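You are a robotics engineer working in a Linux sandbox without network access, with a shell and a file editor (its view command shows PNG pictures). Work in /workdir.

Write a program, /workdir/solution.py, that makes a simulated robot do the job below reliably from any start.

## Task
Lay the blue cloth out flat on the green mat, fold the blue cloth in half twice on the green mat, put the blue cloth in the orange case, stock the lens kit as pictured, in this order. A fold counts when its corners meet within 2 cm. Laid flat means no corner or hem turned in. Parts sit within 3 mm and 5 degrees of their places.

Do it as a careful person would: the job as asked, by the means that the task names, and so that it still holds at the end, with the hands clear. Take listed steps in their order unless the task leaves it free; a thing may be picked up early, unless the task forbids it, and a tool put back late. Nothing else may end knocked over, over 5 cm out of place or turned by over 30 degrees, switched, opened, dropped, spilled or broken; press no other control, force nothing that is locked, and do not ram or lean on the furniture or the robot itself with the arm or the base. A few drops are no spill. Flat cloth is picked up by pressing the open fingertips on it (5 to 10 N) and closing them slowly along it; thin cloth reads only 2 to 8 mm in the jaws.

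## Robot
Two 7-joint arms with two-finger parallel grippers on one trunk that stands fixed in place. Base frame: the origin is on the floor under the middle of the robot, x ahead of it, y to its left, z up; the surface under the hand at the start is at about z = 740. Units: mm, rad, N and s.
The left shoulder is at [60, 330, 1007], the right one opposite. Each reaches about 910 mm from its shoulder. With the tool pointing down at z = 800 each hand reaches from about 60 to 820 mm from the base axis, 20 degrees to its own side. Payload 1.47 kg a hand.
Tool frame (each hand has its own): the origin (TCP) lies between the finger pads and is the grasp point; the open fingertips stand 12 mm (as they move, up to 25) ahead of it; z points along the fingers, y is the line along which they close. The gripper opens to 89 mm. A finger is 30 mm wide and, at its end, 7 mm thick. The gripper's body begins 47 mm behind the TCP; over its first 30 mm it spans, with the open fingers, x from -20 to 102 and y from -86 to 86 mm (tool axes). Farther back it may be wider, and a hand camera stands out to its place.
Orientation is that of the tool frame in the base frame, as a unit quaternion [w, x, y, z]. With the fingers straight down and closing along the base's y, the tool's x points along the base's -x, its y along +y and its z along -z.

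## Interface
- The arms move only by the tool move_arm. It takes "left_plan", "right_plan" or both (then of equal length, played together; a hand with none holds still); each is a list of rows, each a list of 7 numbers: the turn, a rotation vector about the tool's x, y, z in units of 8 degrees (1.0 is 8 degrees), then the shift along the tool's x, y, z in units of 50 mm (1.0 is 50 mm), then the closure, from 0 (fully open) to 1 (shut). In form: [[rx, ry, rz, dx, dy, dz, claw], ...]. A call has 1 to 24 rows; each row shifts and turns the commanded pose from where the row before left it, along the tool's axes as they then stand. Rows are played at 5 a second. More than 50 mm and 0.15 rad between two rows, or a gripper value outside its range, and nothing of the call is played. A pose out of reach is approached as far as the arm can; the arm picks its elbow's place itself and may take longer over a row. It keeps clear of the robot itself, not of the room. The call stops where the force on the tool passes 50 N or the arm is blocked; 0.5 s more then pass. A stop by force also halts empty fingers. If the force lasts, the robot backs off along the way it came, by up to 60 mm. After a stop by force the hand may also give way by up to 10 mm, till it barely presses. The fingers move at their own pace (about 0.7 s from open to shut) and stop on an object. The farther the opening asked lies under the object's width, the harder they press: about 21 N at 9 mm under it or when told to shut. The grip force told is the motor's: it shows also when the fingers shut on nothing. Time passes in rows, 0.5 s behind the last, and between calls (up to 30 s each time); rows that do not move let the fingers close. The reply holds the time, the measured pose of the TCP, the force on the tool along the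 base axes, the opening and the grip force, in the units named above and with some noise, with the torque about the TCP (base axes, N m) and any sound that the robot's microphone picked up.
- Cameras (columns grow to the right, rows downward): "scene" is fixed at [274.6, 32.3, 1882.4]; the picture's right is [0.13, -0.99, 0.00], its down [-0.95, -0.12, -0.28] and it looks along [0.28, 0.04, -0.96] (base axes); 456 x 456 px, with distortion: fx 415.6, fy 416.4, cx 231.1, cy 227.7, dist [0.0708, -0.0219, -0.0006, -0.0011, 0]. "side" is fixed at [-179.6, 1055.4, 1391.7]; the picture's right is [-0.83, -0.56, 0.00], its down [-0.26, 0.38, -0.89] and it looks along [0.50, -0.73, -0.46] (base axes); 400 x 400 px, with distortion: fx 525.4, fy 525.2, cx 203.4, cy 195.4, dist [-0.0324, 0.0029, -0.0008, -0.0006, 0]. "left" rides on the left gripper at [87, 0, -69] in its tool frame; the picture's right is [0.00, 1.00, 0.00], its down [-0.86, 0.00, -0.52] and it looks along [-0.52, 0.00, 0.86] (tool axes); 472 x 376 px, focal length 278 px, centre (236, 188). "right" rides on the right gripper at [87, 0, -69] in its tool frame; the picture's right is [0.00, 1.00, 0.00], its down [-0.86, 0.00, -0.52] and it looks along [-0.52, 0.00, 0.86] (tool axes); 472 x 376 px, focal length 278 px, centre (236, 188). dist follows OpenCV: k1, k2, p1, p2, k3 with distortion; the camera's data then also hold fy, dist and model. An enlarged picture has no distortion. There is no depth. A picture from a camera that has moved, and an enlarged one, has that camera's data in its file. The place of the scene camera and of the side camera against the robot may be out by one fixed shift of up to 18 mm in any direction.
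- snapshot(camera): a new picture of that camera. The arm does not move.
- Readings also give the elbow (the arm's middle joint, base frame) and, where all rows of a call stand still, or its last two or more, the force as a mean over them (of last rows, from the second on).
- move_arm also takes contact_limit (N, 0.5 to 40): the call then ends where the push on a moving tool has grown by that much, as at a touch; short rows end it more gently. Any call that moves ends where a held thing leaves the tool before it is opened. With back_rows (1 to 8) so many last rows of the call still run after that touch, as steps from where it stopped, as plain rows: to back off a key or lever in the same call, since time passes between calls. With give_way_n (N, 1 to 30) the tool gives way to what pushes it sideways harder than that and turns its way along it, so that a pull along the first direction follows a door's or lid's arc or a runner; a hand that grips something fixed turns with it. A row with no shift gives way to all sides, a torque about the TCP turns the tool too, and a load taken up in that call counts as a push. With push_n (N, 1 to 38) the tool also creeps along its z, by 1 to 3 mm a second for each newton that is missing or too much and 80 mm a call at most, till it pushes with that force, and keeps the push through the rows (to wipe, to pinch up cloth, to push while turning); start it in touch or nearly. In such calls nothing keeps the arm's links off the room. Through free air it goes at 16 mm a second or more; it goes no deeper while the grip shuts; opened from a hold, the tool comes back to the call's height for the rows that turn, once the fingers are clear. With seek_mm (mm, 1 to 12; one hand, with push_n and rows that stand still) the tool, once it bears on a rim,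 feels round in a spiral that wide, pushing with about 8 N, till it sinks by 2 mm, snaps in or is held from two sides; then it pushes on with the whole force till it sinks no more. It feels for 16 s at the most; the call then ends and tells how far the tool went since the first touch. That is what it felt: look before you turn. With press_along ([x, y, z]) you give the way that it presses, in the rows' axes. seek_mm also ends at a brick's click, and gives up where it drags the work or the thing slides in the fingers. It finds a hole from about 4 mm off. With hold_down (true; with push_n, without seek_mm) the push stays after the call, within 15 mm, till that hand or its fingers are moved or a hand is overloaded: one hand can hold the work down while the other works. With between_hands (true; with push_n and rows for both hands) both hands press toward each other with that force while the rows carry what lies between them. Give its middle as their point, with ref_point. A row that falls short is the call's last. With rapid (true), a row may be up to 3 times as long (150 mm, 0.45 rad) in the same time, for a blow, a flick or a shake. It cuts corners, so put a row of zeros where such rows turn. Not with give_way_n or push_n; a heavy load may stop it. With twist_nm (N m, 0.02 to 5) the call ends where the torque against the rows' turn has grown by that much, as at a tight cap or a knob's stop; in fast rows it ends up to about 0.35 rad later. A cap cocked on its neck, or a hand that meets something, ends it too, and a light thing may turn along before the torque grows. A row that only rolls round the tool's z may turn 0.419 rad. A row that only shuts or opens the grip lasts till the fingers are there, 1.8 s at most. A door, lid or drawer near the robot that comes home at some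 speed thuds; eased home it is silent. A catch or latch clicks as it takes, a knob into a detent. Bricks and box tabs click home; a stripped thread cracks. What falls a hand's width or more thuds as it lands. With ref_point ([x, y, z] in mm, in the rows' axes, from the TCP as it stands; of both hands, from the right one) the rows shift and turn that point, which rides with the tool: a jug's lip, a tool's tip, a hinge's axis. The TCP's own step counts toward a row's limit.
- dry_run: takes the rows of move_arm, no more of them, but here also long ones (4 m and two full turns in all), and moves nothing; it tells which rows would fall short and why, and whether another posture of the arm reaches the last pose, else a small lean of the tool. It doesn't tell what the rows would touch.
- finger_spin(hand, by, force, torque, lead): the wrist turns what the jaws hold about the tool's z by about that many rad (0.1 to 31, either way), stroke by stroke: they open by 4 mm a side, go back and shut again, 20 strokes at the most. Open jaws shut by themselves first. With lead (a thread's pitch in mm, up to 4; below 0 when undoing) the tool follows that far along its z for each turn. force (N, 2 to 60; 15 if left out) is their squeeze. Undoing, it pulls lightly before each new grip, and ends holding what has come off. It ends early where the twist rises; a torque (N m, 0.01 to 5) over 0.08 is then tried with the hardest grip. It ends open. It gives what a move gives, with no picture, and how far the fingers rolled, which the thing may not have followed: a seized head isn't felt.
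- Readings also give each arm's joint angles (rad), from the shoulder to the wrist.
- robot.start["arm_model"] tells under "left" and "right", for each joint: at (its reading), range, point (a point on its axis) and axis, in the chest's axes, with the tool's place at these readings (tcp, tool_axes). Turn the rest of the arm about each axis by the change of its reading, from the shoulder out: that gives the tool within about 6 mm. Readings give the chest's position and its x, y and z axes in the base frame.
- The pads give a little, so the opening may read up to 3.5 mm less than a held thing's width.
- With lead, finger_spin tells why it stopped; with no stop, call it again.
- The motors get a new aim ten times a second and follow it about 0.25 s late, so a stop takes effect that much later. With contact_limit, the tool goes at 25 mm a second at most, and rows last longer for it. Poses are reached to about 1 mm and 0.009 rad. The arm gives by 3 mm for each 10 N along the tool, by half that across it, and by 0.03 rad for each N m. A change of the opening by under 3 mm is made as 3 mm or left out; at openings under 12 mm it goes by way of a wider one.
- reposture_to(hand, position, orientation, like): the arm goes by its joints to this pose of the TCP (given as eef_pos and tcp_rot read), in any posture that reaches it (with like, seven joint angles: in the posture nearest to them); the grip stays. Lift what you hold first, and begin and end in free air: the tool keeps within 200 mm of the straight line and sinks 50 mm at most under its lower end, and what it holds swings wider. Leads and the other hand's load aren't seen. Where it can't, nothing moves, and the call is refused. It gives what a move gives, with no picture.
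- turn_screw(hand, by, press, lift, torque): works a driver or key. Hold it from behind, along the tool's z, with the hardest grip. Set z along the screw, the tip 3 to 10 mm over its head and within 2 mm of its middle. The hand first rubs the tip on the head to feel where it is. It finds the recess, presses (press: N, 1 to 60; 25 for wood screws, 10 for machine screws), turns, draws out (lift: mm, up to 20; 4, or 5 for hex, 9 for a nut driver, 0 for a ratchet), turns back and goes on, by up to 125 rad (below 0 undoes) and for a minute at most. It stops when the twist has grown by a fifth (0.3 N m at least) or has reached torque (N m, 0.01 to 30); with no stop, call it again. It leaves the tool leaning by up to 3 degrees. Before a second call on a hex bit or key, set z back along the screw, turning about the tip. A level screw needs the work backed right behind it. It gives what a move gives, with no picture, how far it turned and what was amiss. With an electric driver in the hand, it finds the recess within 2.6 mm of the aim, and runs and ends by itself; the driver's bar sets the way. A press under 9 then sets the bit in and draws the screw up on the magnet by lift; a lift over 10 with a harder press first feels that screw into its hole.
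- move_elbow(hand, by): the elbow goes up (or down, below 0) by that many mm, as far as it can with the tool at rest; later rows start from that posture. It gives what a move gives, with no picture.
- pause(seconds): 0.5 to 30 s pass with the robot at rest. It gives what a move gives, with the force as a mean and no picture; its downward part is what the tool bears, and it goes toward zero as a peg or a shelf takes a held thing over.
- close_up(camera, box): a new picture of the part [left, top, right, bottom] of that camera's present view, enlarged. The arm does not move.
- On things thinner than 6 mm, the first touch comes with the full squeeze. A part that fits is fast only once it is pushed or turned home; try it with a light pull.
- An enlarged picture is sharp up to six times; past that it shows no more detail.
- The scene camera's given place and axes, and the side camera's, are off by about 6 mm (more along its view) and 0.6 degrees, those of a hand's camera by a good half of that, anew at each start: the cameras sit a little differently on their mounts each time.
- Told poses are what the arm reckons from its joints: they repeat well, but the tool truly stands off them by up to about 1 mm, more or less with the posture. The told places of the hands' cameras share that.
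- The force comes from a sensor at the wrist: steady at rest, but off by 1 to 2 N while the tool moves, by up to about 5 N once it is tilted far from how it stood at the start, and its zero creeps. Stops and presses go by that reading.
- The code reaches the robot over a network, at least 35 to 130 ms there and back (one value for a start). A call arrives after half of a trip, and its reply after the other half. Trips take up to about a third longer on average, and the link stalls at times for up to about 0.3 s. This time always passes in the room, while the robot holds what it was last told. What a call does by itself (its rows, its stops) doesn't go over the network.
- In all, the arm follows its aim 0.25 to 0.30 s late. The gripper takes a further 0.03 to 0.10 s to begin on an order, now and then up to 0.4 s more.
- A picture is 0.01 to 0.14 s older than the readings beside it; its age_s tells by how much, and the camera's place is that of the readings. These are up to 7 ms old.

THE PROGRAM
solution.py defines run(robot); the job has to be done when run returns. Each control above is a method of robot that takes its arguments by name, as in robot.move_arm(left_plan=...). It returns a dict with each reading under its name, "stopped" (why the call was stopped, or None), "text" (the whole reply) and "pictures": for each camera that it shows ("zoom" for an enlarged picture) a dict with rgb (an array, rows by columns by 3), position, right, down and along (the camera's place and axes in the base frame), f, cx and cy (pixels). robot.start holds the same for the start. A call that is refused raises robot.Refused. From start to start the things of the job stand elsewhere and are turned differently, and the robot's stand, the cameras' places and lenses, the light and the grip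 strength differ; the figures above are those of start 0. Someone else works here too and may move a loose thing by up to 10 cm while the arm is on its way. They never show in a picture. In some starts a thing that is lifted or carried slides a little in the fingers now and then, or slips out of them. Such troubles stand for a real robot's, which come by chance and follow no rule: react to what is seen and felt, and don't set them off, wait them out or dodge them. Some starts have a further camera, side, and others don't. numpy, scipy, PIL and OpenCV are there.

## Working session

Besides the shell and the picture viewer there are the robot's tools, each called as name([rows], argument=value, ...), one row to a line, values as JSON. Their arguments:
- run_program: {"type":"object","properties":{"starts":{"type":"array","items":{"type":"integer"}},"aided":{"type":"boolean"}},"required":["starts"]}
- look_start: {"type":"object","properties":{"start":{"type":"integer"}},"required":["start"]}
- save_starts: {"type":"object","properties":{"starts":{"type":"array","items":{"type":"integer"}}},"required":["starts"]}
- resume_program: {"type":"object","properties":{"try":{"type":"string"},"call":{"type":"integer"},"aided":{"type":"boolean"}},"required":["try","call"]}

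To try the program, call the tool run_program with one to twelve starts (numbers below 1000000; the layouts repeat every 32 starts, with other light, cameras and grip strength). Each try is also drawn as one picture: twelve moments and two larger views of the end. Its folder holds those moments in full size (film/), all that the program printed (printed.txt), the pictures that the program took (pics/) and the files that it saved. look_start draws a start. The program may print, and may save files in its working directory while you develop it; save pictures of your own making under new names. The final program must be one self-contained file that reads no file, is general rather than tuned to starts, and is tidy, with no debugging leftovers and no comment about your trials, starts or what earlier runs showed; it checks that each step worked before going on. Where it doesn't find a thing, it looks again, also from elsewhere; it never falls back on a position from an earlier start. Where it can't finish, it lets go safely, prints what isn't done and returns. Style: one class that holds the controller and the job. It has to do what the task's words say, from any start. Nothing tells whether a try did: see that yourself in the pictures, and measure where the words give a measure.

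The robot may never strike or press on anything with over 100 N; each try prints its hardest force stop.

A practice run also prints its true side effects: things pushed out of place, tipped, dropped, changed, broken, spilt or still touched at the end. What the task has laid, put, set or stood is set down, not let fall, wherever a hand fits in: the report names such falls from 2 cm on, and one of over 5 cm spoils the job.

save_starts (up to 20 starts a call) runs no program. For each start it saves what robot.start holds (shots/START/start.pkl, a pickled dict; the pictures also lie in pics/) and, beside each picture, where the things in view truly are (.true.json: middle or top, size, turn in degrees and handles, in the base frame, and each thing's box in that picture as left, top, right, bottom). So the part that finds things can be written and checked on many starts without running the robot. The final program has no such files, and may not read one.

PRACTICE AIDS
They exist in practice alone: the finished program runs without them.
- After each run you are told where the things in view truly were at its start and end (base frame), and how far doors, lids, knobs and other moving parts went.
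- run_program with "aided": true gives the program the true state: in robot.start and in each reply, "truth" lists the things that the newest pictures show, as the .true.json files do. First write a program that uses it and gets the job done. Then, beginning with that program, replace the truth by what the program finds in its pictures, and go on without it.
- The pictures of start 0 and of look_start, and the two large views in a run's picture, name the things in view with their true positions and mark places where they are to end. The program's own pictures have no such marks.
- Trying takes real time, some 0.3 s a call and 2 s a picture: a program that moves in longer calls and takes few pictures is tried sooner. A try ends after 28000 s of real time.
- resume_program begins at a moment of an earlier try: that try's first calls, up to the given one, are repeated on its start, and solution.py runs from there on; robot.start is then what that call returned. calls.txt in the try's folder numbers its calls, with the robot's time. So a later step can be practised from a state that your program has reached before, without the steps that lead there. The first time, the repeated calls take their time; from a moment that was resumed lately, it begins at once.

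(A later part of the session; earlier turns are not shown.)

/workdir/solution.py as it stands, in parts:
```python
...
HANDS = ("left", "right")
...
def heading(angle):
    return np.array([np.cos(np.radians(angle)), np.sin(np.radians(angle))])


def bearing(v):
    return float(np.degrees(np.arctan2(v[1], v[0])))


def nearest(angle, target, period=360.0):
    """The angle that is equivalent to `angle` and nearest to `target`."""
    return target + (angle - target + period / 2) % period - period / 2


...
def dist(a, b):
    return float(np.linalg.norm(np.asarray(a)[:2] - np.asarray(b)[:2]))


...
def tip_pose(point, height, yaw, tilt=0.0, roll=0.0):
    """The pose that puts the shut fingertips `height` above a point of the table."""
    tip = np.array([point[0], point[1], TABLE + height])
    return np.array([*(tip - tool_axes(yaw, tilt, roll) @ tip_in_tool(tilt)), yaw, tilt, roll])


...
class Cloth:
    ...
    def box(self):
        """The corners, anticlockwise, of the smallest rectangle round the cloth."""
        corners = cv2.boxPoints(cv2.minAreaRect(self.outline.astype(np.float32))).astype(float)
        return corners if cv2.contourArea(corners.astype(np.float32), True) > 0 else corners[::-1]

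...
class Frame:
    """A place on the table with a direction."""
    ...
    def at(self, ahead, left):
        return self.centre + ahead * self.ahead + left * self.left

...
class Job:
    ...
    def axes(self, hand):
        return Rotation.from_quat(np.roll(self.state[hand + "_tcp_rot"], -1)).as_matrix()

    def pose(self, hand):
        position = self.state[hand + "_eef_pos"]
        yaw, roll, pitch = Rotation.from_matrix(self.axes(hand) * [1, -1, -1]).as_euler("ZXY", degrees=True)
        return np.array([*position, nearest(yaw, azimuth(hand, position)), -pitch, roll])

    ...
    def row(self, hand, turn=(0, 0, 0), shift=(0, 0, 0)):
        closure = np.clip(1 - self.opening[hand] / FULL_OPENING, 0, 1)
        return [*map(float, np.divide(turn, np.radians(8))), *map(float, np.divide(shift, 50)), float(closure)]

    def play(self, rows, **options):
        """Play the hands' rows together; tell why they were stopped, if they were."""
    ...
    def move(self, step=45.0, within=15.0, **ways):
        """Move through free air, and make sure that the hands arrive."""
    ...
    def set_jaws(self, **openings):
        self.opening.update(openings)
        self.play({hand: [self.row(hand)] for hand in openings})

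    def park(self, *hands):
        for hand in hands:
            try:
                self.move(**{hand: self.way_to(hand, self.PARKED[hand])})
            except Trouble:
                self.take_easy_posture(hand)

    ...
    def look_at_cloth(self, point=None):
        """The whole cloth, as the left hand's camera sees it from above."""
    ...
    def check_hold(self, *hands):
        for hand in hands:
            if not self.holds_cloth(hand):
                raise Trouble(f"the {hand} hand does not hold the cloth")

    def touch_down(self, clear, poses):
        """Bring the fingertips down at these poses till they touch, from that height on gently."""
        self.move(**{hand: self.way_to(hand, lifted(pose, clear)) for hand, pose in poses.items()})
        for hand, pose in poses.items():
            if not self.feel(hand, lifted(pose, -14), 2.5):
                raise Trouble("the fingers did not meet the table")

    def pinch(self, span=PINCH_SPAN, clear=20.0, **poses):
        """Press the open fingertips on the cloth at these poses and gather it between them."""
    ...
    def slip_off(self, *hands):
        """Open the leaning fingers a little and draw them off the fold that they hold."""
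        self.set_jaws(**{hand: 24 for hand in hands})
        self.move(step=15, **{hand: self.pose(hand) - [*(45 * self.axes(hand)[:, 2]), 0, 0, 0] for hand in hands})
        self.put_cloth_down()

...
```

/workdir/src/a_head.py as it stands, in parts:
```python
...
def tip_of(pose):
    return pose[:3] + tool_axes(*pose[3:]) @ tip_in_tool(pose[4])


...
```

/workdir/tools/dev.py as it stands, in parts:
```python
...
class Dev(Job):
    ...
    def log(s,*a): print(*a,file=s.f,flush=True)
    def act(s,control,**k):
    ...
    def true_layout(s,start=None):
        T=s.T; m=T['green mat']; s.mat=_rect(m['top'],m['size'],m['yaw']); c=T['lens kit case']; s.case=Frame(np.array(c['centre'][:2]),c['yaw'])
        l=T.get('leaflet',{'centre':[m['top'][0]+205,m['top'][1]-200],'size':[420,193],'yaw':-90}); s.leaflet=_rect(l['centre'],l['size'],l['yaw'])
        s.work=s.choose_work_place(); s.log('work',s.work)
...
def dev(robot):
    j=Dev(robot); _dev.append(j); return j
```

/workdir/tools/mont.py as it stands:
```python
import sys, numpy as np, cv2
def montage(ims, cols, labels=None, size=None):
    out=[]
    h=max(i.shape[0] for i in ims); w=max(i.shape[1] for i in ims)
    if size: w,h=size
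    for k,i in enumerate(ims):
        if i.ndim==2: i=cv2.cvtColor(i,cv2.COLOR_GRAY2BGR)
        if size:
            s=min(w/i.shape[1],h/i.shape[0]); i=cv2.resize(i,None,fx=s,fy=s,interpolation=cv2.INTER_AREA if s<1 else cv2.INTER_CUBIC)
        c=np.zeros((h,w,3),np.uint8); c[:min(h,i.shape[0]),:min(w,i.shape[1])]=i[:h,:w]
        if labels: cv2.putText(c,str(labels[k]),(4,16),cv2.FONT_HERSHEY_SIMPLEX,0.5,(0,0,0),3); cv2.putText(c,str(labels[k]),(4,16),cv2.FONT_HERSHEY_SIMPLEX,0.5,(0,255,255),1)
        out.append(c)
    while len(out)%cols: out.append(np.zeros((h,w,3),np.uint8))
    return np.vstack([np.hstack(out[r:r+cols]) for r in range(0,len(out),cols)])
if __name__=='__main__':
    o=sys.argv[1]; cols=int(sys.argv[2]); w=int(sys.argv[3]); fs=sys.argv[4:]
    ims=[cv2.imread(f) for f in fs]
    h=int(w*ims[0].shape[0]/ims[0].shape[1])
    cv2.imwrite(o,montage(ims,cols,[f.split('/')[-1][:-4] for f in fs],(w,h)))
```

```bash
cd /workdir; cat exp.py; cat tools/dev.py; cat tools/mk.sh tools/v.sh tools/pm.sh
```

```text
def gaps(j):
    C=np.array(j.T['blue cloth']['own_corners']); return sorted(int(np.linalg.norm(C[a]-C[b])) for a in range(4) for b in range(a))
def sides(cl): b=cl.box(); return np.round([dist(b[0],b[1]),dist(b[1],b[2])]).tolist()
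def edge_pinch(j,inward,grips,depth=34,out=10,roll=4,push=7):
    span=depth+out; P={}
    for h,(edge,yaw,tilt) in grips.items():
        j.opening[h]=span
        P[h]=tip_pose(edge+inward*(depth-out)/2,0,yaw,tilt,np.sign(heading(yaw+90)@inward)*roll)
    j.touch_down(25,P)
    j.play({h:[j.row(h)]*2 for h in P},push_n=push)
    rows={h:[] for h in P}; n=10
    for o in np.linspace(span,0,n+1)[1:]:
        for h in P: j.opening[h]=o; rows[h].append(j.row(h,shift=j.axes(h).T@[*(inward*.5*span/n),0]))
    j.play({h:rows[h]+[j.row(h)]*3 for h in P},push_n=push)
SG={'left':1,'right':-1}
def book(F,beta,H,lean,arm=75,tilt=-10):
    """F.centre: middle between the grips"""
    return {h:tip_pose(F.at(0,SG[h]*arm*np.sin(np.radians(beta))),H[h] if isinstance(H,dict) else H,F.angle+SG[h]*beta,tilt,-SG[h]*lean[h]) for h in HANDS}
def go(j,L,step): j.move(step=step,**{h:[p[h] for p in L] for h in HANDS}); j.check_hold(*HANDS)
def run(robot):
    j=dev(robot); j.act('snapshot',camera='scene'); j.true_layout(); out=[]
    cloth=j.look_at_cloth()
    try:
        b=cloth.box(); F=Frame(b.mean(0),nearest(bearing(b[1]-b[0]),45,90)); loc=F.local(cloth.outline)
        e={h:loc[np.abs(loc[:,1]-SG[h]*75)<15,0].min() for h in HANDS}; j.log(e)
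        j.park('left')
        edge_pinch(j,F.ahead,{h:(F.at(e[h],SG[h]*87),F.angle+SG[h]*90,-10) for h in HANDS})
        z={'left':0,'right':0}
        G=Frame(F.at(e['left']+34,0),F.angle)
        go(j,[book(G,90,25,z,87),book(Frame(G.at(50,0),G.angle),90,150,z,87)],15)
        j.act('snapshot',camera='side')
        W=Frame(j.work.at(0,-70),0)
        go(j,[book(Frame((G.at(50,0)+W.centre)/2,22),90,150,z,87),book(W,90,150,z,87)],20)
        j.act('close_up',camera='side',box=[60,100,260,300])
        go(j,[book(W,be,150,{h:min(35,(90-be)*.55) for h in HANDS},87) for be in (75,60,45,30,20,12)],15)
        j.act('close_up',camera='side',box=[60,100,260,300]); j.act('snapshot',camera='left'); j.act('snapshot',camera='right')
        go(j,[book(Frame(W.at(0,t),0),12,{'left':H,'right':H+d},{'left':35+a,'right':35-a},87) for t,H,d,a in ((5,128,0,0),(50,95,5,5),(130,22,10,12))],12)
        j.act('snapshot',camera='right')
        j.set_jaws(left=24); j.move(step=15,left=j.pose('left')-[*(70*j.axes('left')[:,2]),0,0,0]); j.opening['left']=89; j.move(left=j.pose('left')+[0,120,100,0,0,0])
        j.move(step=10,right=tip_pose(W.at(0,130+18),15,-5,-10,-20))
        j.slip_off('right')
        cloth=j.look_at_cloth(); out.append(('F3',j.n,gaps(j),sides(cloth)))
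    except Exception as e: out.append(repr(e))
    print(out,'%.0f'%(_time.time()-j.t0))


# ---- development harness
import time as _time
np.set_printoptions(precision=1,suppress=True,linewidth=220)
def _rect(c,size,yaw): return Frame(np.array(c[:2],float),yaw).corners(size[0]/2,size[1]/2)
class Dev(Job):
    def __init__(s,robot):
        super().__init__(robot); s.f=open('log.txt','w'); s.T={}; s.n=0; s.shots=0; s.t0=_time.time(); s.upd(robot.start)
        if 'left_eef_pos' not in s.state: s.act('pause',seconds=.5)
        for h in HANDS:
            if s.width(h)<12: s.opening[h]=0
            elif s.width(h)<85: s.opening[h]=s.width(h)
    def upd(s,r):
        for x in r.get('truth',[]) or []: s.T[x['name']]=x
    def log(s,*a): print(*a,file=s.f,flush=True)
    def act(s,control,**k):
        r=super().act(control,**k); s.n+=1; s.upd(r)
        import sys; fr=sys._getframe(1); names=[]
        while fr and len(names)<9:
            if fr.f_code.co_name not in('play','travel','act','run','<module>','<listcomp>','<dictcomp>') and 'self' in fr.f_locals and isinstance(fr.f_locals['self'],Job): names.append(fr.f_code.co_name)
            fr=fr.f_back
        if 'left_eef_pos' in r:
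            hs=[h for h in HANDS if h+'_plan' in k or k.get('hand')==h]
            s.log(s.n,'t%.0f'%r['time'],'<'.join(names[:3]),*['%s%s F%s w%.1f'%(h[0].upper(),np.round(np.r_[tip_of(s.pose(h))-[0,0,740],s.pose(h)[3:]]).astype(int).tolist(),np.round(r[h+'_contact_force']).astype(int).tolist(),r[h+'_width']) for h in hs],(r['stopped'] or '')[:100])
        else:
            c=[x for x in r.get('truth',[]) or [] if x['name']=='blue cloth']
            s.log(s.n,control,*([np.array(c[0]['own_corners']).astype(int).tolist(),c[0]['lies_open'],c[0]['top_z']] if c else []))
        return r
    def save(s,name,im): s.shots+=1; cv2.imwrite('v%02d_%d_%s.jpg'%(s.shots,s.n,name),im)
    def show(s,cl,name):
        im=cl.plan.rgb[:,:,::-1].copy(); im=np.clip(im*(150/max(np.percentile(im,90),1)),0,255).astype(np.uint8)
        P=lambda p:tuple(int(round(v)) for v in cl.plan.pixels(p))
        if 'blue cloth' in s.T:
            for t in s.T['blue cloth']['own_corners']: cv2.circle(im,P(t),6,(255,255,255),1)
        if s.work: cv2.polylines(im,[np.array([P(p) for p in s.work.corners(150,150)])],True,(90,90,90),1)
        for c in cl.corners[:4]:
            for e,L in zip(c.edges,c.lengths): cv2.line(im,P(c.point),P(c.point+e*min(L,40)),(0,255,255),1)
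        H,W=im.shape[:2]; im=np.ascontiguousarray(im.transpose(1,0,2)[::-1,::-1])
        for c in cl.corners[:4]:
            x,y=P(c.point-c.inward*20); cv2.putText(im,'%.1f'%c.doubt,(H-y-14,W-x+5),cv2.FONT_HERSHEY_SIMPLEX,.6,(0,0,0),2)
        if 'blue cloth' in s.T: cv2.putText(im,'%.2f'%s.T['blue cloth']['lies_open'],(5,W-10),cv2.FONT_HERSHEY_SIMPLEX,1,(255,255,255),2)
        s.save(name,im)
    def true_layout(s,start=None):
        T=s.T; m=T['green mat']; s.mat=_rect(m['top'],m['size'],m['yaw']); c=T['lens kit case']; s.case=Frame(np.array(c['centre'][:2]),c['yaw'])
        l=T.get('leaflet',{'centre':[m['top'][0]+205,m['top'][1]-200],'size':[420,193],'yaw':-90}); s.leaflet=_rect(l['centre'],l['size'],l['yaw'])
        s.work=s.choose_work_place(); s.log('work',s.work)
_dev=[]
_init=Cloth.__init__
def _traced(self,*a,**k):
    _init(self,*a,**k)
    if _dev:
        import sys; _dev[0].show(self,sys._getframe(1).f_code.co_name[:12])
Cloth.__init__=_traced
def dev(robot):
    j=Dev(robot); _dev.append(j); return j
#!/bin/bash
cd /workdir; cat src/[a-y]_*.py tools/dev.py ${1:-exp.py} > solution.py; python3 -c "import ast;ast.parse(open('solution.py').read())"
#!/bin/bash
# v.sh cols width nper [regex] [run]: montage of dev pictures of the last run
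cd /workdir; N=${5:-$(ls runs | tail -1 | cut -d_ -f1)}
python3 - "$N" "$@" <<'P'
import sys,glob,re; sys.path.insert(0,'tools')
from mont import *
N,cols,w,per=sys.argv[1],*map(int,sys.argv[2:5]); pat=sys.argv[5] if len(sys.argv)>5 else ''
ims=[];L=[]
for d in sorted(glob.glob(f'runs/{N}_*'),key=lambda d:int(re.findall(r'start(\d+)',d)[0])):
    fs=[f for f in sorted(glob.glob(d+'/v[0-9]*.jpg')) if re.search(pat,f)]
    if not fs and pat: continue
    if per>0: fs=fs[:per]
    if per<0: fs=fs[per:]
    for f in fs: ims.append(cv2.imread(f)); L.append(d.split('_')[-1][5:]+':'+f.split('/')[-1][4:-4])
    for k in range(abs(per)-len(fs)): ims.append(np.zeros((9,9,3),np.uint8)); L.append('')
cv2.imwrite('view/a.png',montage(ims,cols,L,(w,w)))
P
#!/bin/bash
# pm.sh cols width regex [last n]: montage of the last pictures of the last run folder
cd /workdir; python3 - "$@" <<'P'
import sys,glob,re; sys.path.insert(0,'tools')
from mont import *
d=sorted(glob.glob('runs/*'))[-1]
cols,w,pat=int(sys.argv[1]),int(sys.argv[2]),sys.argv[3]; n=int(sys.argv[4]) if len(sys.argv)>4 else 99
fs=[f for f in sorted(glob.glob(d+'/pics/*.png')) if re.search(pat,f.split('/')[-1]) and not f.split('/')[-1].startswith('000')][-n:]
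cv2.imwrite('view/a.png',montage([cv2.imread(f) for f in fs],cols,[f.split('/')[-1] for f in fs],(w,int(w*.8))))
P
```

```bash
cd /workdir; ls shots/14 shots/14/pics; cat shots/14/pics/*scene.true.json | python3 -c "
import json,sys
d=json.load(sys.stdin)
for x in d if isinstance(d,list) else d.get('things',d): print(x)
"; ls runs | tail -20; cat runs/031_start14/log.txt
```

```text
shots/14:
pics
start.pkl

shots/14/pics:
000_left.json
000_left.png
000_left.true.json
000_right.json
000_right.png
000_right.true.json
000_scene.json
000_scene.png
000_scene.true.json
000_side.json
000_side.png
000_side.true.json
{'name': 'blue cloth', 'centre': [627.0, -12.0, 762.0], 'corners': [[645.0, -141.0, 741.0], [701.0, -123.0, 741.0], [726.0, 49.0, 741.0], [536.0, 52.0, 742.0]], 'top_z': 812.0, 'own_corners': [[585.0, 70.0, 742.0], [581.0, -25.0, 741.0], [645.0, -141.0, 741.0], [726.0, 49.0, 741.0]], 'lies_open': 0.26, 'box': [268, 189, 346, 266]}
{'name': 'green mat', 'top': [675.0, -195.0, 740.0], 'size': [960.0, 620.0], 'yaw': 90.0}
{'name': 'orange case', 'top': [654.0, -460.0, 744.0], 'size': [196.0, 192.0], 'yaw': 82.0}
{'name': 'lens kit case', 'centre': [649.0, -498.0, 754.0], 'size': [280.0, 200.0, 28.0], 'yaw': -98.0, 'tilt': 0, 'foot_top_z': [740.0, 768.0], 'box': [71, 226, 186, 309]}
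{'name': 'lens fluid bottle', 'centre': [440.0, -330.0, 778.0], 'size': [32.0, 32.0, 76.0], 'yaw': 69.0, 'tilt': 0, 'foot_top_z': [740.0, 816.0], 'box': [176, 168, 190, 185]}
{'name': 'swab tube', 'centre': [527.0, -308.0, 781.0], 'size': [27.0, 27.0, 82.0], 'yaw': -157.0, 'tilt': 0, 'foot_top_z': [740.0, 822.0], 'box': [190, 198, 202, 214]}
{'name': 'tissue pot', 'centre': [486.0, -400.0, 763.0], 'size': [39.0, 39.0, 46.0], 'yaw': -135.0, 'tilt': 0, 'foot_top_z': [740.0, 786.0], 'box': [150, 188, 167, 207]}
{'name': 'pen torch', 'centre': [471.0, -605.0, 772.0], 'size': [19.0, 19.0, 64.0], 'yaw': -140.0, 'tilt': 0, 'foot_top_z': [740.0, 804.0], 'box': [69, 198, 84, 210]}
{'name': 'pocket microscope', 'centre': [428.0, -512.0, 764.0], 'size': [25.0, 25.0, 48.0], 'yaw': 123.0, 'tilt': 0, 'foot_top_z': [740.0, 788.0], 'box': [105, 176, 118, 189]}
018_start14
018_start18
018_start24
018_start27
018_start3
018_start30
018_start5
019_start14
020_start14
021_start14
022_start14
023_start14
024_start14
025_start14
026_start14
027_start14
028_start14
029_start14
030_start14
031_start14
1 snapshot [[509, 143, 742], [716, -63, 741], [714, -66, 741], [510, 142, 741]] 0.52 747.0
work Frame(centre=array([565., -10.]), angle=0)
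2 t259 move<look_down<look_at_cloth L[502, -10, 458, 0, 19, 0] F[-1, 0, 0] w88.8 
3 close_up [[509, 143, 742], [716, -63, 741], [714, -66, 741], [510, 142, 741]] 0.52 747.0
{'left': np.float64(-73.54362800285448), 'right': np.float64(-73.60666445804793)}
4 t262 move<park L[397, 479, 295, 20, 0, 0] F[0, 0, 0] w88.8 
5 t268 move<touch_down L[461, 7, 24, 135, -10, -4] F[-1, 0, 0] w44.4 R[581, -117, 25, -45, -10, 4] F[0, 0, 0] w43.7 
6 t270 feel<touch_down L[460, 6, 0, 135, -10, -4] F[-1, 0, 1] w43.9 stopped in row 4 (left hand): the force on the tool changed by as much as was asked; the commanded p
7 t271 feel<touch_down R[582, -117, 1, -45, -10, 4] F[-1, 0, 1] w43.9 stopped in row 4 (right hand): the force on the tool changed by as much as was asked; the commanded 
8 t272  L[460, 5, 0, 135, -10, -4] F[-4, 2, 8] w44.9 R[582, -117, 1, -45, -10, 4] F[-2, 0, 8] w43.9 
9 t276  L[477, 19, 0, 135, -10, -4] F[-2, -2, 8] w2.9 R[597, -102, 1, -45, -10, 4] F[-4, -3, 7] w6.0 
10 t278 move L[510, 58, 147, 135, -10, 0] F[1, -1, 0] w2.9 R[634, -65, 148, -45, -10, 0] F[-1, 1, 0] w3.1 
11 snapshot [[469, 86, 780], [679, -86, 769], [673, -96, 768], [476, 76, 762]] 0.12 910.0
12 t280 move L[565, 7, 150, 90, -10, 0] F[1, -1, 0] w2.9 R[565, -167, 151, -90, -10, 0] F[-1, 0, 0] w3.1 
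13 close_up [[557, 59, 783], [578, -214, 772], [557, -220, 773], [552, 40, 763]] 0.11 913.0
14 t284 move L[565, -62, 150, 12, -10, -35] F[0, -1, 0] w2.9 R[565, -98, 150, -12, -10, 35] F[0, 0, 0] w3.1 
15 close_up [[614, -44, 781], [610, -92, 772], [614, -96, 770], [591, -51, 764]] 0.1 907.0
16 snapshot [[613, -44, 781], [610, -91, 772], [613, -96, 770], [590, -52, 763]] 0.1 907.0
17 snapshot [[611, -45, 780], [610, -91, 772], [613, -96, 770], [590, -53, 763]] 0.11 907.0
18 t288 move L[564, 68, 22, 12, -10, -47] F[1, -2, 1] w2.9 R[565, 32, 32, -12, -10, 23] F[0, 0, 0] w3.1 
19 snapshot [[636, -22, 741], [609, -61, 741], [608, -73, 741], [602, -46, 742]] 0.24 785.0
20 t289 set_jaws L[564, 68, 22, 12, -10, -47] F[1, -2, 0] w23.5 
21 t291 move L[566, 120, 69, 12, -10, -47] F[1, -2, 1] w23.5 
22 t292 move L[566, 238, 169, 12, -10, -47] F[1, -2, 0] w88.3 
23 t294 move R[564, 65, 16, -5, -10, -16] F[-1, 0, 0] w3.1 
24 t295 set_jaws<slip_off R[564, 65, 16, -5, -10, -16] F[-1, 0, 0] w24.0 
25 t296 move<slip_off R[563, 66, 18, -5, -10, -16] F[-1, 0, 0] w24.5 
```

View /workdir/start0/pics/000_scene.png

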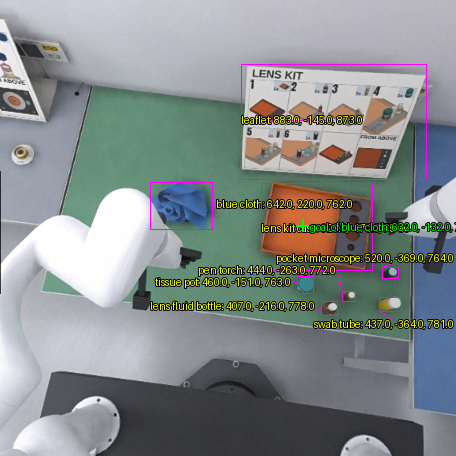

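```bash
cd /workdir; cp exp.py tools/exp_book_edge.py; cat > tools/lib.py <<'E'
def gaps(j):
    C=np.array(j.T['blue cloth']['own_corners']); return sorted(int(np.linalg.norm(C[a]-C[b])) for a in range(4) for b in range(a))
def sides(cl): b=cl.box(); return np.round([dist(b[0],b[1]),dist(b[1],b[2])]).tolist()
def edge_pinch(j,inward,grips,depth=34,out=10,roll=4,push=7):
    span=depth+out; P={}
    for h,(edge,yaw,tilt) in grips.items():
        j.opening[h]=span
        P[h]=tip_pose(edge+inward*(depth-out)/2,0,yaw,tilt,np.sign(heading(yaw+90)@inward)*roll)
    j.touch_down(25,P)
    j.play({h:[j.row(h)]*2 for h in P},push_n=push)
    rows={h:[] for h in P}; n=10
    for o in np.linspace(span,0,n+1)[1:]:
        for h in P: j.opening[h]=o; rows[h].append(j.row(h,shift=j.axes(h).T@[*(inward*.5*span/n),0]))
    j.play({h:rows[h]+[j.row(h)]*3 for h in P},push_n=push)
SG={'left':1,'right':-1}
def book(F,beta,H,lean,arm=75,tilt=-10):
    """F.centre: middle between the grips"""
    return {h:tip_pose(F.at(0,SG[h]*arm*np.sin(np.radians(beta))),H[h] if isinstance(H,dict) else H,F.angle+SG[h]*beta,tilt,-SG[h]*lean[h]) for h in HANDS}
def go(j,L,step): j.move(step=step,**{h:[p[h] for p in L] for h in HANDS}); j.check_hold(*HANDS)
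def side(j): j.act('close_up',camera='side',box=[60,100,260,300])
E
cat > tools/mk.sh <<'E'
#!/bin/bash
cd /workdir; cat src/[a-y]_*.py tools/dev.py tools/lib.py ${1:-exp.py} > solution.py; python3 -c "import ast;ast.parse(open('solution.py').read())"
E
cat > exp.py <<'E'
def run(robot):
    j=dev(robot); j.act('snapshot',camera='scene'); j.true_layout(); out=[]
    cloth=j.look_at_cloth(); A=100
    try:
        b=cloth.box(); F=Frame(b.mean(0),nearest(bearing(b[1]-b[0]),0,90))
        C=np.array(j.T['blue cloth']['own_corners']); j.log('box centre',F.centre,'true',C.mean(0))
        F.centre=C.mean(0)[:2]
        j.park('left')
        z={'left':0,'right':0}
        j.pinch(**book(F,90,0,z,A))
        W=Frame(j.work.at(0,-90),0)
        go(j,[book(F,90,150,z,A),book(W,90,150,z,A)],20)
        side(j)
        go(j,[book(W,be,150,{h:min(35,(90-be)*.55) for h in HANDS},A) for be in (75,60,45,30,20,10.5)],15)
        side(j); j.act('snapshot',camera='left'); j.act('snapshot',camera='right')
        go(j,[book(Frame(W.at(0,t),0),10.5,{'left':H,'right':H+d},{'left':35+a,'right':35-a},A) for t,H,d,a in ((5,128,0,0),(50,95,5,5),(130,22,10,12))],12)
        j.act('snapshot',camera='right')
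        j.set_jaws(left=24); j.move(step=15,left=j.pose('left')-[*(70*j.axes('left')[:,2]),0,0,0]); j.opening['left']=89; j.move(left=j.pose('left')+[0,120,100,0,0,0])
        j.move(step=10,right=tip_pose(W.at(0,130+18),15,-5,-10,0))
        j.slip_off('right')
        cloth=j.look_at_cloth(); out.append(('F3',j.n,gaps(j),sides(cloth)))
    except Exception as e: out.append(repr(e))
    print(out,'%.0f'%(_time.time()-j.t0))
E
tools/mk.sh
```

```text
(no output)
```

resume_program(try="018_start14", call=77, aided=true)

```text
start 14: the program ran to its end; ended at 260 s after 27 calls; force stops 0; side effects: none; picture: runs/032_start14/film.png
truly, at the start (base frame, mm): blue cloth middle [627.0, -12.0, 762.0], its own corners [[585.0, 70.0, 742.0], [581.0, -25.0, 741.0], [645.0, -141.0, 741.0], [726.0, 49.0, 741.0]], 26% lying open; green mat top [675.0, -195.0, 740.0], turned 90.0 degrees; orange case top [654.0, -460.0, 744.0], turned 82.0 degrees; lens kit case middle [649.0, -498.0, 754.0], turned -98.0 degrees; lens fluid bottle middle [440.0, -330.0, 778.0], turned 69.0 degrees; swab tube middle [527.0, -308.0, 781.0], turned -157.0 degrees; tissue pot middle [486.0, -400.0, 763.0], turned -135.0 degrees; pen torch middle [471.0, -605.0, 772.0], turned -140.0 degrees; pocket microscope middle [428.0, -512.0, 764.0], turned 123.0 degrees
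truly, at the end (base frame, mm): blue cloth middle [542.0, -7.0, 747.0], its own corners [[618.0, -57.0, 741.0], [614.0, -72.0, 741.0], [601.0, -85.0, 741.0], [601.0, -52.0, 741.0]], 26% lying open; green mat top [675.0, -195.0, 740.0], turned 90.0 degrees; orange case top [654.0, -460.0, 744.0], turned 82.0 degrees; lens kit case middle [649.0, -498.0, 754.0], turned -98.0 degrees; lens fluid bottle middle [440.0, -330.0, 778.0], turned 69.0 degrees; swab tube middle [527.0, -308.0, 781.0], turned -157.0 degrees; tissue pot middle [486.0, -400.0, 763.0], turned -135.0 degrees; pen torch middle [471.0, -605.0, 772.0], turned -140.0 degrees; pocket microscope middle [428.0, -512.0, 764.0], turned 123.0 degrees
[('F3', 27, [15, 17, 18, 23, 32, 33], [157.0, 151.0])] 121
```

```bash
cd /workdir; cat $(ls -d runs/* | tail -1)/log.txt | cut -c1-170; tools/pm.sh 3 440 . 6
```

```text
1 snapshot [[711, 137, 741], [707, -155, 741], [416, -152, 741], [417, 140, 741]] 1.0 747.0
work Frame(centre=array([565., -10.]), angle=0)
2 t212 move<look_down<look_at_cloth L[502, -10, 458, 0, 19, 0] F[-1, 0, 0] w88.8 
3 close_up [[711, 137, 741], [707, -155, 741], [416, -152, 741], [417, 140, 741]] 1.0 747.0
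box centre [563.9  -9.2] true [562.8  -7.5 741. ]
4 t215 move<park L[400, 480, 294, 20, 0, 0] F[0, 0, 0] w88.8 
5 t220 move<touch_down<pinch L[565, 91, 22, 90, -10, 0] F[0, 0, 0] w49.7 R[564, -108, 21, -90, -10, 0] F[0, 1, 0] w49.9 
6 t222 feel<touch_down<pinch L[564, 93, -1, 90, -10, 0] F[0, -1, 1] w49.7 stopped in row 4 (left hand): the force on the tool changed by as much as was asked; the command
7 t224 feel<touch_down<pinch R[563, -108, -1, -90, -10, 0] F[0, 0, 0] w50.4 stopped in row 4 (right hand): the force on the tool changed by as much as was asked; the comm
8 t232 pinch L[564, 91, 0, 90, -10, 0] F[-2, 0, 8] w1.9 R[566, -107, 1, -90, -10, 0] F[0, 0, 7] w6.5 
9 t233 move<pinch L[564, 93, 21, 90, -10, 0] F[0, -1, 0] w1.9 R[563, -107, 20, -90, -10, 0] F[0, 0, 0] w1.9 
10 t236 move L[566, 1, 151, 90, -10, 0] F[0, 0, 0] w1.9 R[564, -200, 150, -90, -10, 0] F[0, 0, 0] w1.9 
11 close_up [[589, 43, 767], [576, -242, 756], [564, -244, 761], [561, 37, 763]] 0.09 905.0
12 t240 move L[564, -82, 149, 10, -10, -35] F[1, -1, 1] w1.9 R[566, -119, 150, -10, -10, 35] F[0, 0, 0] w1.9 
13 close_up [[616, -115, 775], [605, -105, 758], [602, -114, 759], [601, -90, 759]] 0.11 903.0
14 snapshot [[615, -116, 775], [605, -106, 758], [602, -114, 758], [600, -90, 759]] 0.11 903.0
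15 snapshot [[614, -116, 775], [605, -106, 758], [601, -113, 758], [599, -92, 759]] 0.1 903.0
16 t244 move L[565, 49, 23, 10, -10, -47] F[1, -2, 0] w1.9 R[565, 12, 32, -10, -10, 23] F[0, 0, 0] w1.9 
17 snapshot [[614, -69, 741], [607, -90, 741], [583, -117, 741], [601, -52, 741]] 0.27 784.0
18 t245 set_jaws L[565, 49, 23, 10, -10, -47] F[1, -2, 1] w24.0 
19 t247 move L[567, 101, 69, 11, -10, -47] F[1, -2, 1] w24.0 
20 t248 move L[567, 220, 169, 10, -10, -47] F[0, -2, 1] w88.8 
21 t250 move R[566, 47, 16, -5, -10, 0] F[0, 0, 0] w1.9 
22 t251 set_jaws<slip_off R[565, 47, 15, -5, -10, 0] F[0, 0, 0] w24.0 
23 t252 move<slip_off R[573, 47, 60, -5, -10, 0] F[-1, 0, 0] w24.0 
24 t254 move<put_cloth_down<slip_off L[567, 221, 169, 11, -10, -47] F[1, -2, 1] w88.8 R[573, 47, 130, -5, -10, 0] F[0, 0, 0] w88.8 
25 t257 move<park<put_cloth_down R[380, -330, 295, 20, 0, 0] F[-1, 1, 0] w88.8 
26 t260 move<look_down<look_at_cloth L[502, -9, 460, 0, 19, 0] F[-1, 0, 0] w88.8 
27 close_up [[618, -57, 741], [614, -72, 741], [601, -85, 741], [601, -52, 741]] 0.26 769.0
```

View /workdir/view/a.png

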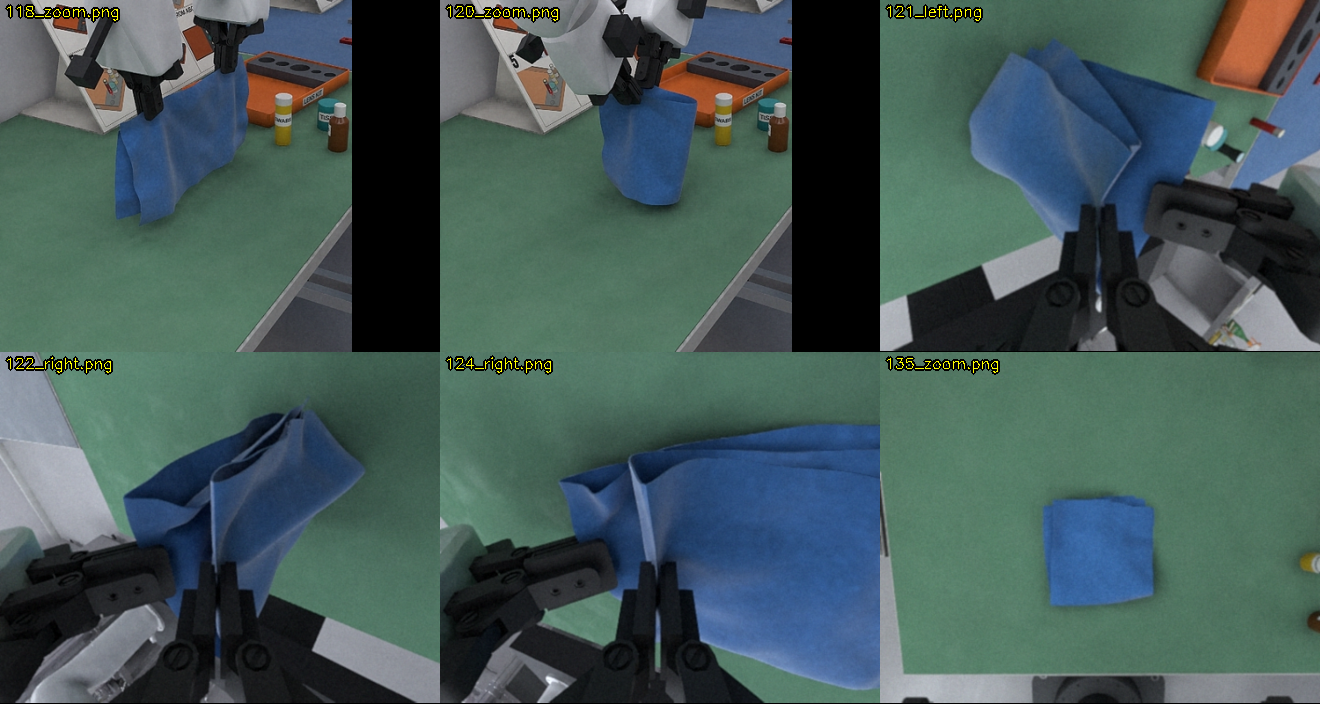

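```bash
cd /workdir; cat >> tools/lib.py <<'E'
def note(j,name,F=None):
    j.act('snapshot',camera='scene'); C=np.array(j.T['blue cloth']['own_corners']); 
    j.log('##',name,np.round(C-[*C.mean(0)[:2],740]).astype(int).tolist(),'mean',C.mean(0)[:2].round(),'max',gaps(j)[-1],'top',j.T['blue cloth']['top_z'])
def inline(S,phi,H,roll,A,tilt,gap=0):
    """S.centre spine; left half along S.left; right half swung by phi (0 open, 180 shut) through the near side"""
    d=S.angle-90-phi
    pr=S.centre+A['right']*heading(d)-gap*S.ahead
    k=np.cos(np.radians(phi))
    return {'left':tip_pose(S.at(0,A['left']),H,S.angle+90,tilt['left'],roll),
            'right':tip_pose(pr,H,S.angle+90-phi,tilt['right']*(1 if phi>90 else 0)*(-k),roll*k)}
E
cat > exp.py <<'E'
def run(robot):
    j=dev(robot); j.act('snapshot',camera='scene'); j.true_layout(); out=[]
    A={'left':110,'right':62}; T={'left':-18,'right':-18}; T0={'left':-12,'right':0}
    try:
        C=np.array(j.T['blue cloth']['own_corners']); F=Frame(C.mean(0)[:2],nearest(bearing(C[1]-C[0]),0,90))
        j.pinch(**inline(F,0,0,0,A,T0))
        W=Frame(j.work.at(40,-90),0)
        go(j,[inline(F,0,150,0,A,T),inline(W,0,150,0,A,T)],20)
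        side(j)
        go(j,[inline(W,phi,150,0,A,T,10*phi/180) for phi in range(15,181,15)],15)
        side(j); note(j,'shut'); j.act('snapshot',camera='left'); j.act('snapshot',camera='right')
        go(j,[inline(Frame(W.at(t,0),0),180,H,r,A,T,10) for t,H,r in ((0,130,-25),(-50,105,-30),(-140,18,-35))],15)
        note(j,'laid'); side(j)
        j.slip_off(*HANDS); note(j,'off')
        cloth=j.look_at_cloth(); out.append(('F3',j.n,gaps(j),sides(cloth)))
    except Exception as e: out.append(repr(e))
    print(out,'%.0f'%(_time.time()-j.t0))
E
tools/mk.sh
```

```text
(no output)
```

resume_program(try="018_start14", call=77, aided=true)

```text
start 14: the program ran to its end; ended at 245 s after 15 calls; force stops 0; side effects: lk cloth is still touched; picture: runs/033_start14/film.png
truly, at the start (base frame, mm): blue cloth middle [627.0, -12.0, 762.0], its own corners [[585.0, 70.0, 742.0], [581.0, -25.0, 741.0], [645.0, -141.0, 741.0], [726.0, 49.0, 741.0]], 26% lying open; green mat top [675.0, -195.0, 740.0], turned 90.0 degrees; orange case top [654.0, -460.0, 744.0], turned 82.0 degrees; lens kit case middle [649.0, -498.0, 754.0], turned -98.0 degrees; lens fluid bottle middle [440.0, -330.0, 778.0], turned 69.0 degrees; swab tube middle [527.0, -308.0, 781.0], turned -157.0 degrees; tissue pot middle [486.0, -400.0, 763.0], turned -135.0 degrees; pen torch middle [471.0, -605.0, 772.0], turned -140.0 degrees; pocket microscope middle [428.0, -512.0, 764.0], turned 123.0 degrees
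truly, at the end (base frame, mm): blue cloth middle [517.0, -25.0, 752.0], its own corners [[595.0, 23.0, 746.0], [581.0, 1.0, 749.0], [578.0, -33.0, 743.0], [593.0, 26.0, 746.0]], 20% lying open; green mat top [675.0, -195.0, 740.0], turned 90.0 degrees; orange case top [654.0, -460.0, 744.0], turned 82.0 degrees; lens kit case middle [649.0, -498.0, 754.0], turned -98.0 degrees; lens fluid bottle middle [440.0, -330.0, 778.0], turned 69.0 degrees; swab tube middle [527.0, -308.0, 781.0], turned -157.0 degrees; tissue pot middle [486.0, -400.0, 763.0], turned -135.0 degrees; pen torch middle [471.0, -605.0, 772.0], turned -140.0 degrees; pocket microscope middle [428.0, -512.0, 764.0], turned 123.0 degrees
["Trouble('the left hand did not get to [449.   6. 781.]')"] 102
```

```bash
cd /workdir; cat $(ls -d runs/* | tail -1)/log.txt | grep -v snapshot | cut -c1-150; tools/pm.sh 3 440 'zoom|left|right' 6
```

```text
work Frame(centre=array([565., -10.]), angle=0)
2 t215 move<touch_down<pinch L[565, 100, 19, 89, -13, 0] F[1, -1, 0] w49.7 R[563, -69, 21, 89, 0, 0] F[0, 1, 1] w49.9 
3 t217 feel<touch_down<pinch L[564, 102, -1, 89, -12, 0] F[0, 0, 1] w49.7 stopped in row 4 (left hand): the force on the tool changed by as much as wa
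4 t218 feel<touch_down<pinch R[563, -70, -1, 89, 0, 0] F[-1, 0, 1] w50.4 stopped in row 4 (right hand): the force on the tool changed by as much as wa
5 t227 pinch L[567, 101, 1, 89, -12, 0] F[1, -1, 6] w1.9 R[563, -68, 0, 89, 0, 0] F[-3, 0, 7] w1.9 
6 t228 move<pinch L[564, 101, 20, 89, -12, 0] F[0, 0, 0] w1.9 R[562, -70, 21, 89, 0, 0] F[0, 0, 0] w1.9 
7 t232 move L[605, 11, 150, 90, -18, 0] F[0, -2, 0] w1.9 R[606, -162, 150, 90, 0, 0] F[0, 2, 0] w1.9 
8 close_up [[610, 38, 758], [608, -226, 751], [589, -236, 758], [595, 36, 760]] 0.1 908.0
9 t238 move L[605, 10, 151, 90, -18, 0] F[0, -1, 0] w1.9 R[545, -69, 150, -30, -9, 0] F[0, 0, 0] w1.9 
10 t241 move L[611, 16, 150, 91, -18, 2] F[19, -3, -2] w1.9 R[590, -33, 149, -89, -18, 3] F[-19, 2, 2] w1.9 
11 close_up [[609, 44, 758], [606, 38, 765], [608, 7, 763], [611, 39, 756]] 0.09 915.0
## shut [[0, 12, 18], [-2, 7, 25], [0, -25, 23], [2, 7, 16]] mean [608.  32.] max 37 top 915.0
15 t245 move L[479, 2, 31, 92, -20, -34] F[20, -8, 23] w1.9 R[454, -37, 22, -89, -15, 37] F[-21, 7, -23] w1.9 
```

View /workdir/view/a.png

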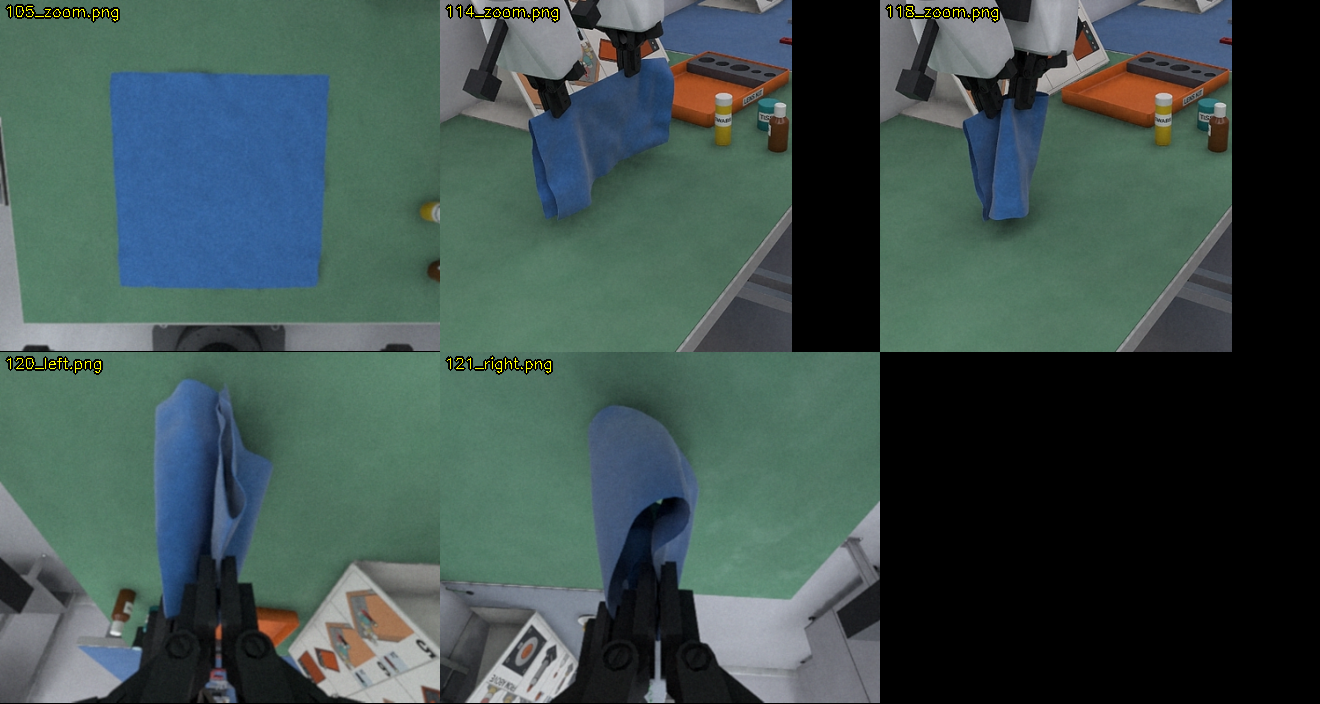

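```bash
cd /workdir; cat > exp.py <<'E'
def vee(F,t,H,r,gap,dH=0,dr=0):
    """closed book; right hand leads toward -F.left"""
    return {'right':tip_pose(F.at(0,-t-gap/2),H,F.angle-6,-10,r+dr),'left':tip_pose(F.at(0,-t+gap/2),H+dH,F.angle+6,-10,-r+dr)}
def run(robot):
    j=dev(robot); j.act('snapshot',camera='scene'); j.true_layout(); out=[]
    A=87; z={'left':0,'right':0}
    try:
        C=np.array(j.T['blue cloth']['own_corners']); F=Frame(C.mean(0)[:2],nearest(bearing(C[1]-C[0]),0,90))
        j.pinch(**book(F,90,0,z,A))
        W=Frame(j.work.at(0,130),0)
        go(j,[book(F,90,150,z,A),book(W,90,150,{'left':0,'right':10},A)],20)
        note(j,'hang')
        go(j,[book(W,be,150,{h:min(38,10+(90-be)*.5) for h in HANDS},A) for be in (75,60,45,30,20)]+[vee(W,0,150,38,26)],15)
        note(j,'shut'); side(j)
        go(j,[vee(W,t,H,38,26,d,a) for t,H,d,a in ((5,128,0,0),(50,95,3,4),(140,20,4,8))],12)
        note(j,'laid'); side(j)
        end=tip_of(j.pose('right'))
        j.set_jaws(right=20); j.move(step=10,right=j.pose('right')-[*(30*j.axes('right')[:,2]),0,0,0]); j.park('right')
        note(j,'lower off'); j.act('snapshot',camera='left')
        j.move(step=10,left=tip_pose(end[:2],24,0,-10,20)); note(j,'upper on')
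        j.slip_off('left'); note(j,'off')
        cloth=j.look_at_cloth(); out.append(('F3',j.n,gaps(j),sides(cloth)))
    except Exception as e: out.append(repr(e))
    print(out,'%.0f'%(_time.time()-j.t0))
E
sed -i 's/box=\[60,100,260,300\]/box=getattr(j,"sb",[20,110,220,310])/' tools/lib.py; tools/mk.sh
cat > tools/lg.sh <<'E'
#!/bin/bash
cd /workdir; cat $(ls -d runs/* | tail -1)/log.txt | grep -v -E "snapshot|close_up|touch_down|^work" | cut -c1-${1:-130}
E
chmod +x tools/lg.sh
```

```text
(no output)
```

resume_program(try="018_start14", call=77, aided=true)

```text
start 14: the program ran to its end; ended at 228 s after 6 calls; force stops 0; side effects: lk cloth is still touched; picture: runs/034_start14/film.png
truly, at the start (base frame, mm): blue cloth middle [627.0, -12.0, 762.0], its own corners [[585.0, 70.0, 742.0], [581.0, -25.0, 741.0], [645.0, -141.0, 741.0], [726.0, 49.0, 741.0]], 26% lying open; green mat top [675.0, -195.0, 740.0], turned 90.0 degrees; orange case top [654.0, -460.0, 744.0], turned 82.0 degrees; lens kit case middle [649.0, -498.0, 754.0], turned -98.0 degrees; lens fluid bottle middle [440.0, -330.0, 778.0], turned 69.0 degrees; swab tube middle [527.0, -308.0, 781.0], turned -157.0 degrees; tissue pot middle [486.0, -400.0, 763.0], turned -135.0 degrees; pen torch middle [471.0, -605.0, 772.0], turned -140.0 degrees; pocket microscope middle [428.0, -512.0, 764.0], turned 123.0 degrees
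truly, at the end (base frame, mm): blue cloth middle [561.0, -5.0, 745.0], its own corners [[670.0, 147.0, 741.0], [691.0, -147.0, 741.0], [436.0, -149.0, 741.0], [447.0, 144.0, 741.0]], 83% lying open; green mat top [675.0, -195.0, 740.0], turned 90.0 degrees; orange case top [654.0, -460.0, 744.0], turned 82.0 degrees; lens kit case middle [649.0, -498.0, 754.0], turned -98.0 degrees; lens fluid bottle middle [440.0, -330.0, 778.0], turned 69.0 degrees; swab tube middle [527.0, -308.0, 781.0], turned -157.0 degrees; tissue pot middle [486.0, -400.0, 763.0], turned -135.0 degrees; pen torch middle [471.0, -605.0, 772.0], turned -140.0 degrees; pocket microscope middle [428.0, -512.0, 764.0], turned 123.0 degrees; burnt lens middle [735.0, 440.0, 755.0], turned 90.0 degrees; lens coaster middle [735.0, 440.0, 743.0], turned -90.0 degrees
["Trouble('stopped in row 2 (right hand): the held thing left the tool; the commanded pose is now the measured one')"] 41
```

```bash
cd /workdir; tools/lg.sh; tools/pm.sh 4 380 'zoom|left|right' 4
```

```text
5 t227 pinch L[565, 77, 0, 89, -10, -1] F[0, -1, 7] w1.7 R[564, -94, 1, -91, -10, 1] F[0, 0, 7] w6.7 
6 t228 move<pinch L[563, 78, 19, 89, -10, 0] F[0, -1, 0] w1.7 R[561, -94, 20, -91, -10, 0] F[0, 0, 0] w0.0 stopped in row 2 (right
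```

View /workdir/view/a.png

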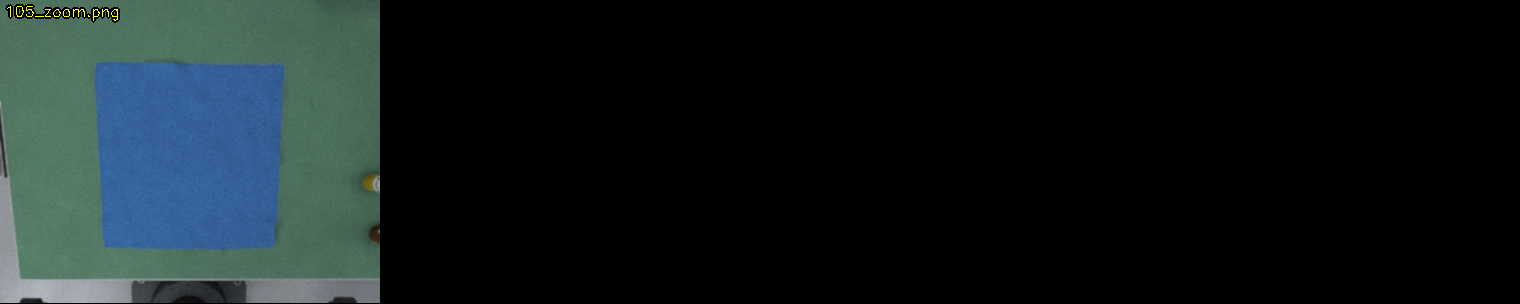

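```bash
cd /workdir; sed -i 's/A=87;/A=92;/' exp.py; tools/mk.sh
```

```text
(no output)
```

resume_program(try="018_start14", call=77, aided=true)

```text
start 14: the program ran to its end; ended at 253 s after 23 calls; force stops 0; side effects: none; picture: runs/035_start14/film.png
truly, at the start (base frame, mm): blue cloth middle [627.0, -12.0, 762.0], its own corners [[585.0, 70.0, 742.0], [581.0, -25.0, 741.0], [645.0, -141.0, 741.0], [726.0, 49.0, 741.0]], 26% lying open; green mat top [675.0, -195.0, 740.0], turned 90.0 degrees; orange case top [654.0, -460.0, 744.0], turned 82.0 degrees; lens kit case middle [649.0, -498.0, 754.0], turned -98.0 degrees; lens fluid bottle middle [440.0, -330.0, 778.0], turned 69.0 degrees; swab tube middle [527.0, -308.0, 781.0], turned -157.0 degrees; tissue pot middle [486.0, -400.0, 763.0], turned -135.0 degrees; pen torch middle [471.0, -605.0, 772.0], turned -140.0 degrees; pocket microscope middle [428.0, -512.0, 764.0], turned 123.0 degrees
truly, at the end (base frame, mm): blue cloth middle [555.0, 26.0, 750.0], its own corners [[649.0, 60.0, 743.0], [615.0, 84.0, 741.0], [626.0, 35.0, 741.0], [603.0, 119.0, 741.0]], 27% lying open; green mat top [675.0, -195.0, 740.0], turned 90.0 degrees; orange case top [654.0, -460.0, 744.0], turned 82.0 degrees; lens kit case middle [649.0, -498.0, 754.0], turned -98.0 degrees; lens fluid bottle middle [440.0, -330.0, 778.0], turned 69.0 degrees; swab tube middle [527.0, -308.0, 781.0], turned -157.0 degrees; tissue pot middle [486.0, -400.0, 763.0], turned -135.0 degrees; pen torch middle [471.0, -605.0, 772.0], turned -140.0 degrees; pocket microscope middle [428.0, -512.0, 764.0], turned 123.0 degrees
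["Trouble('the left hand did not get to [566. -58. 830.]')"] 128
```

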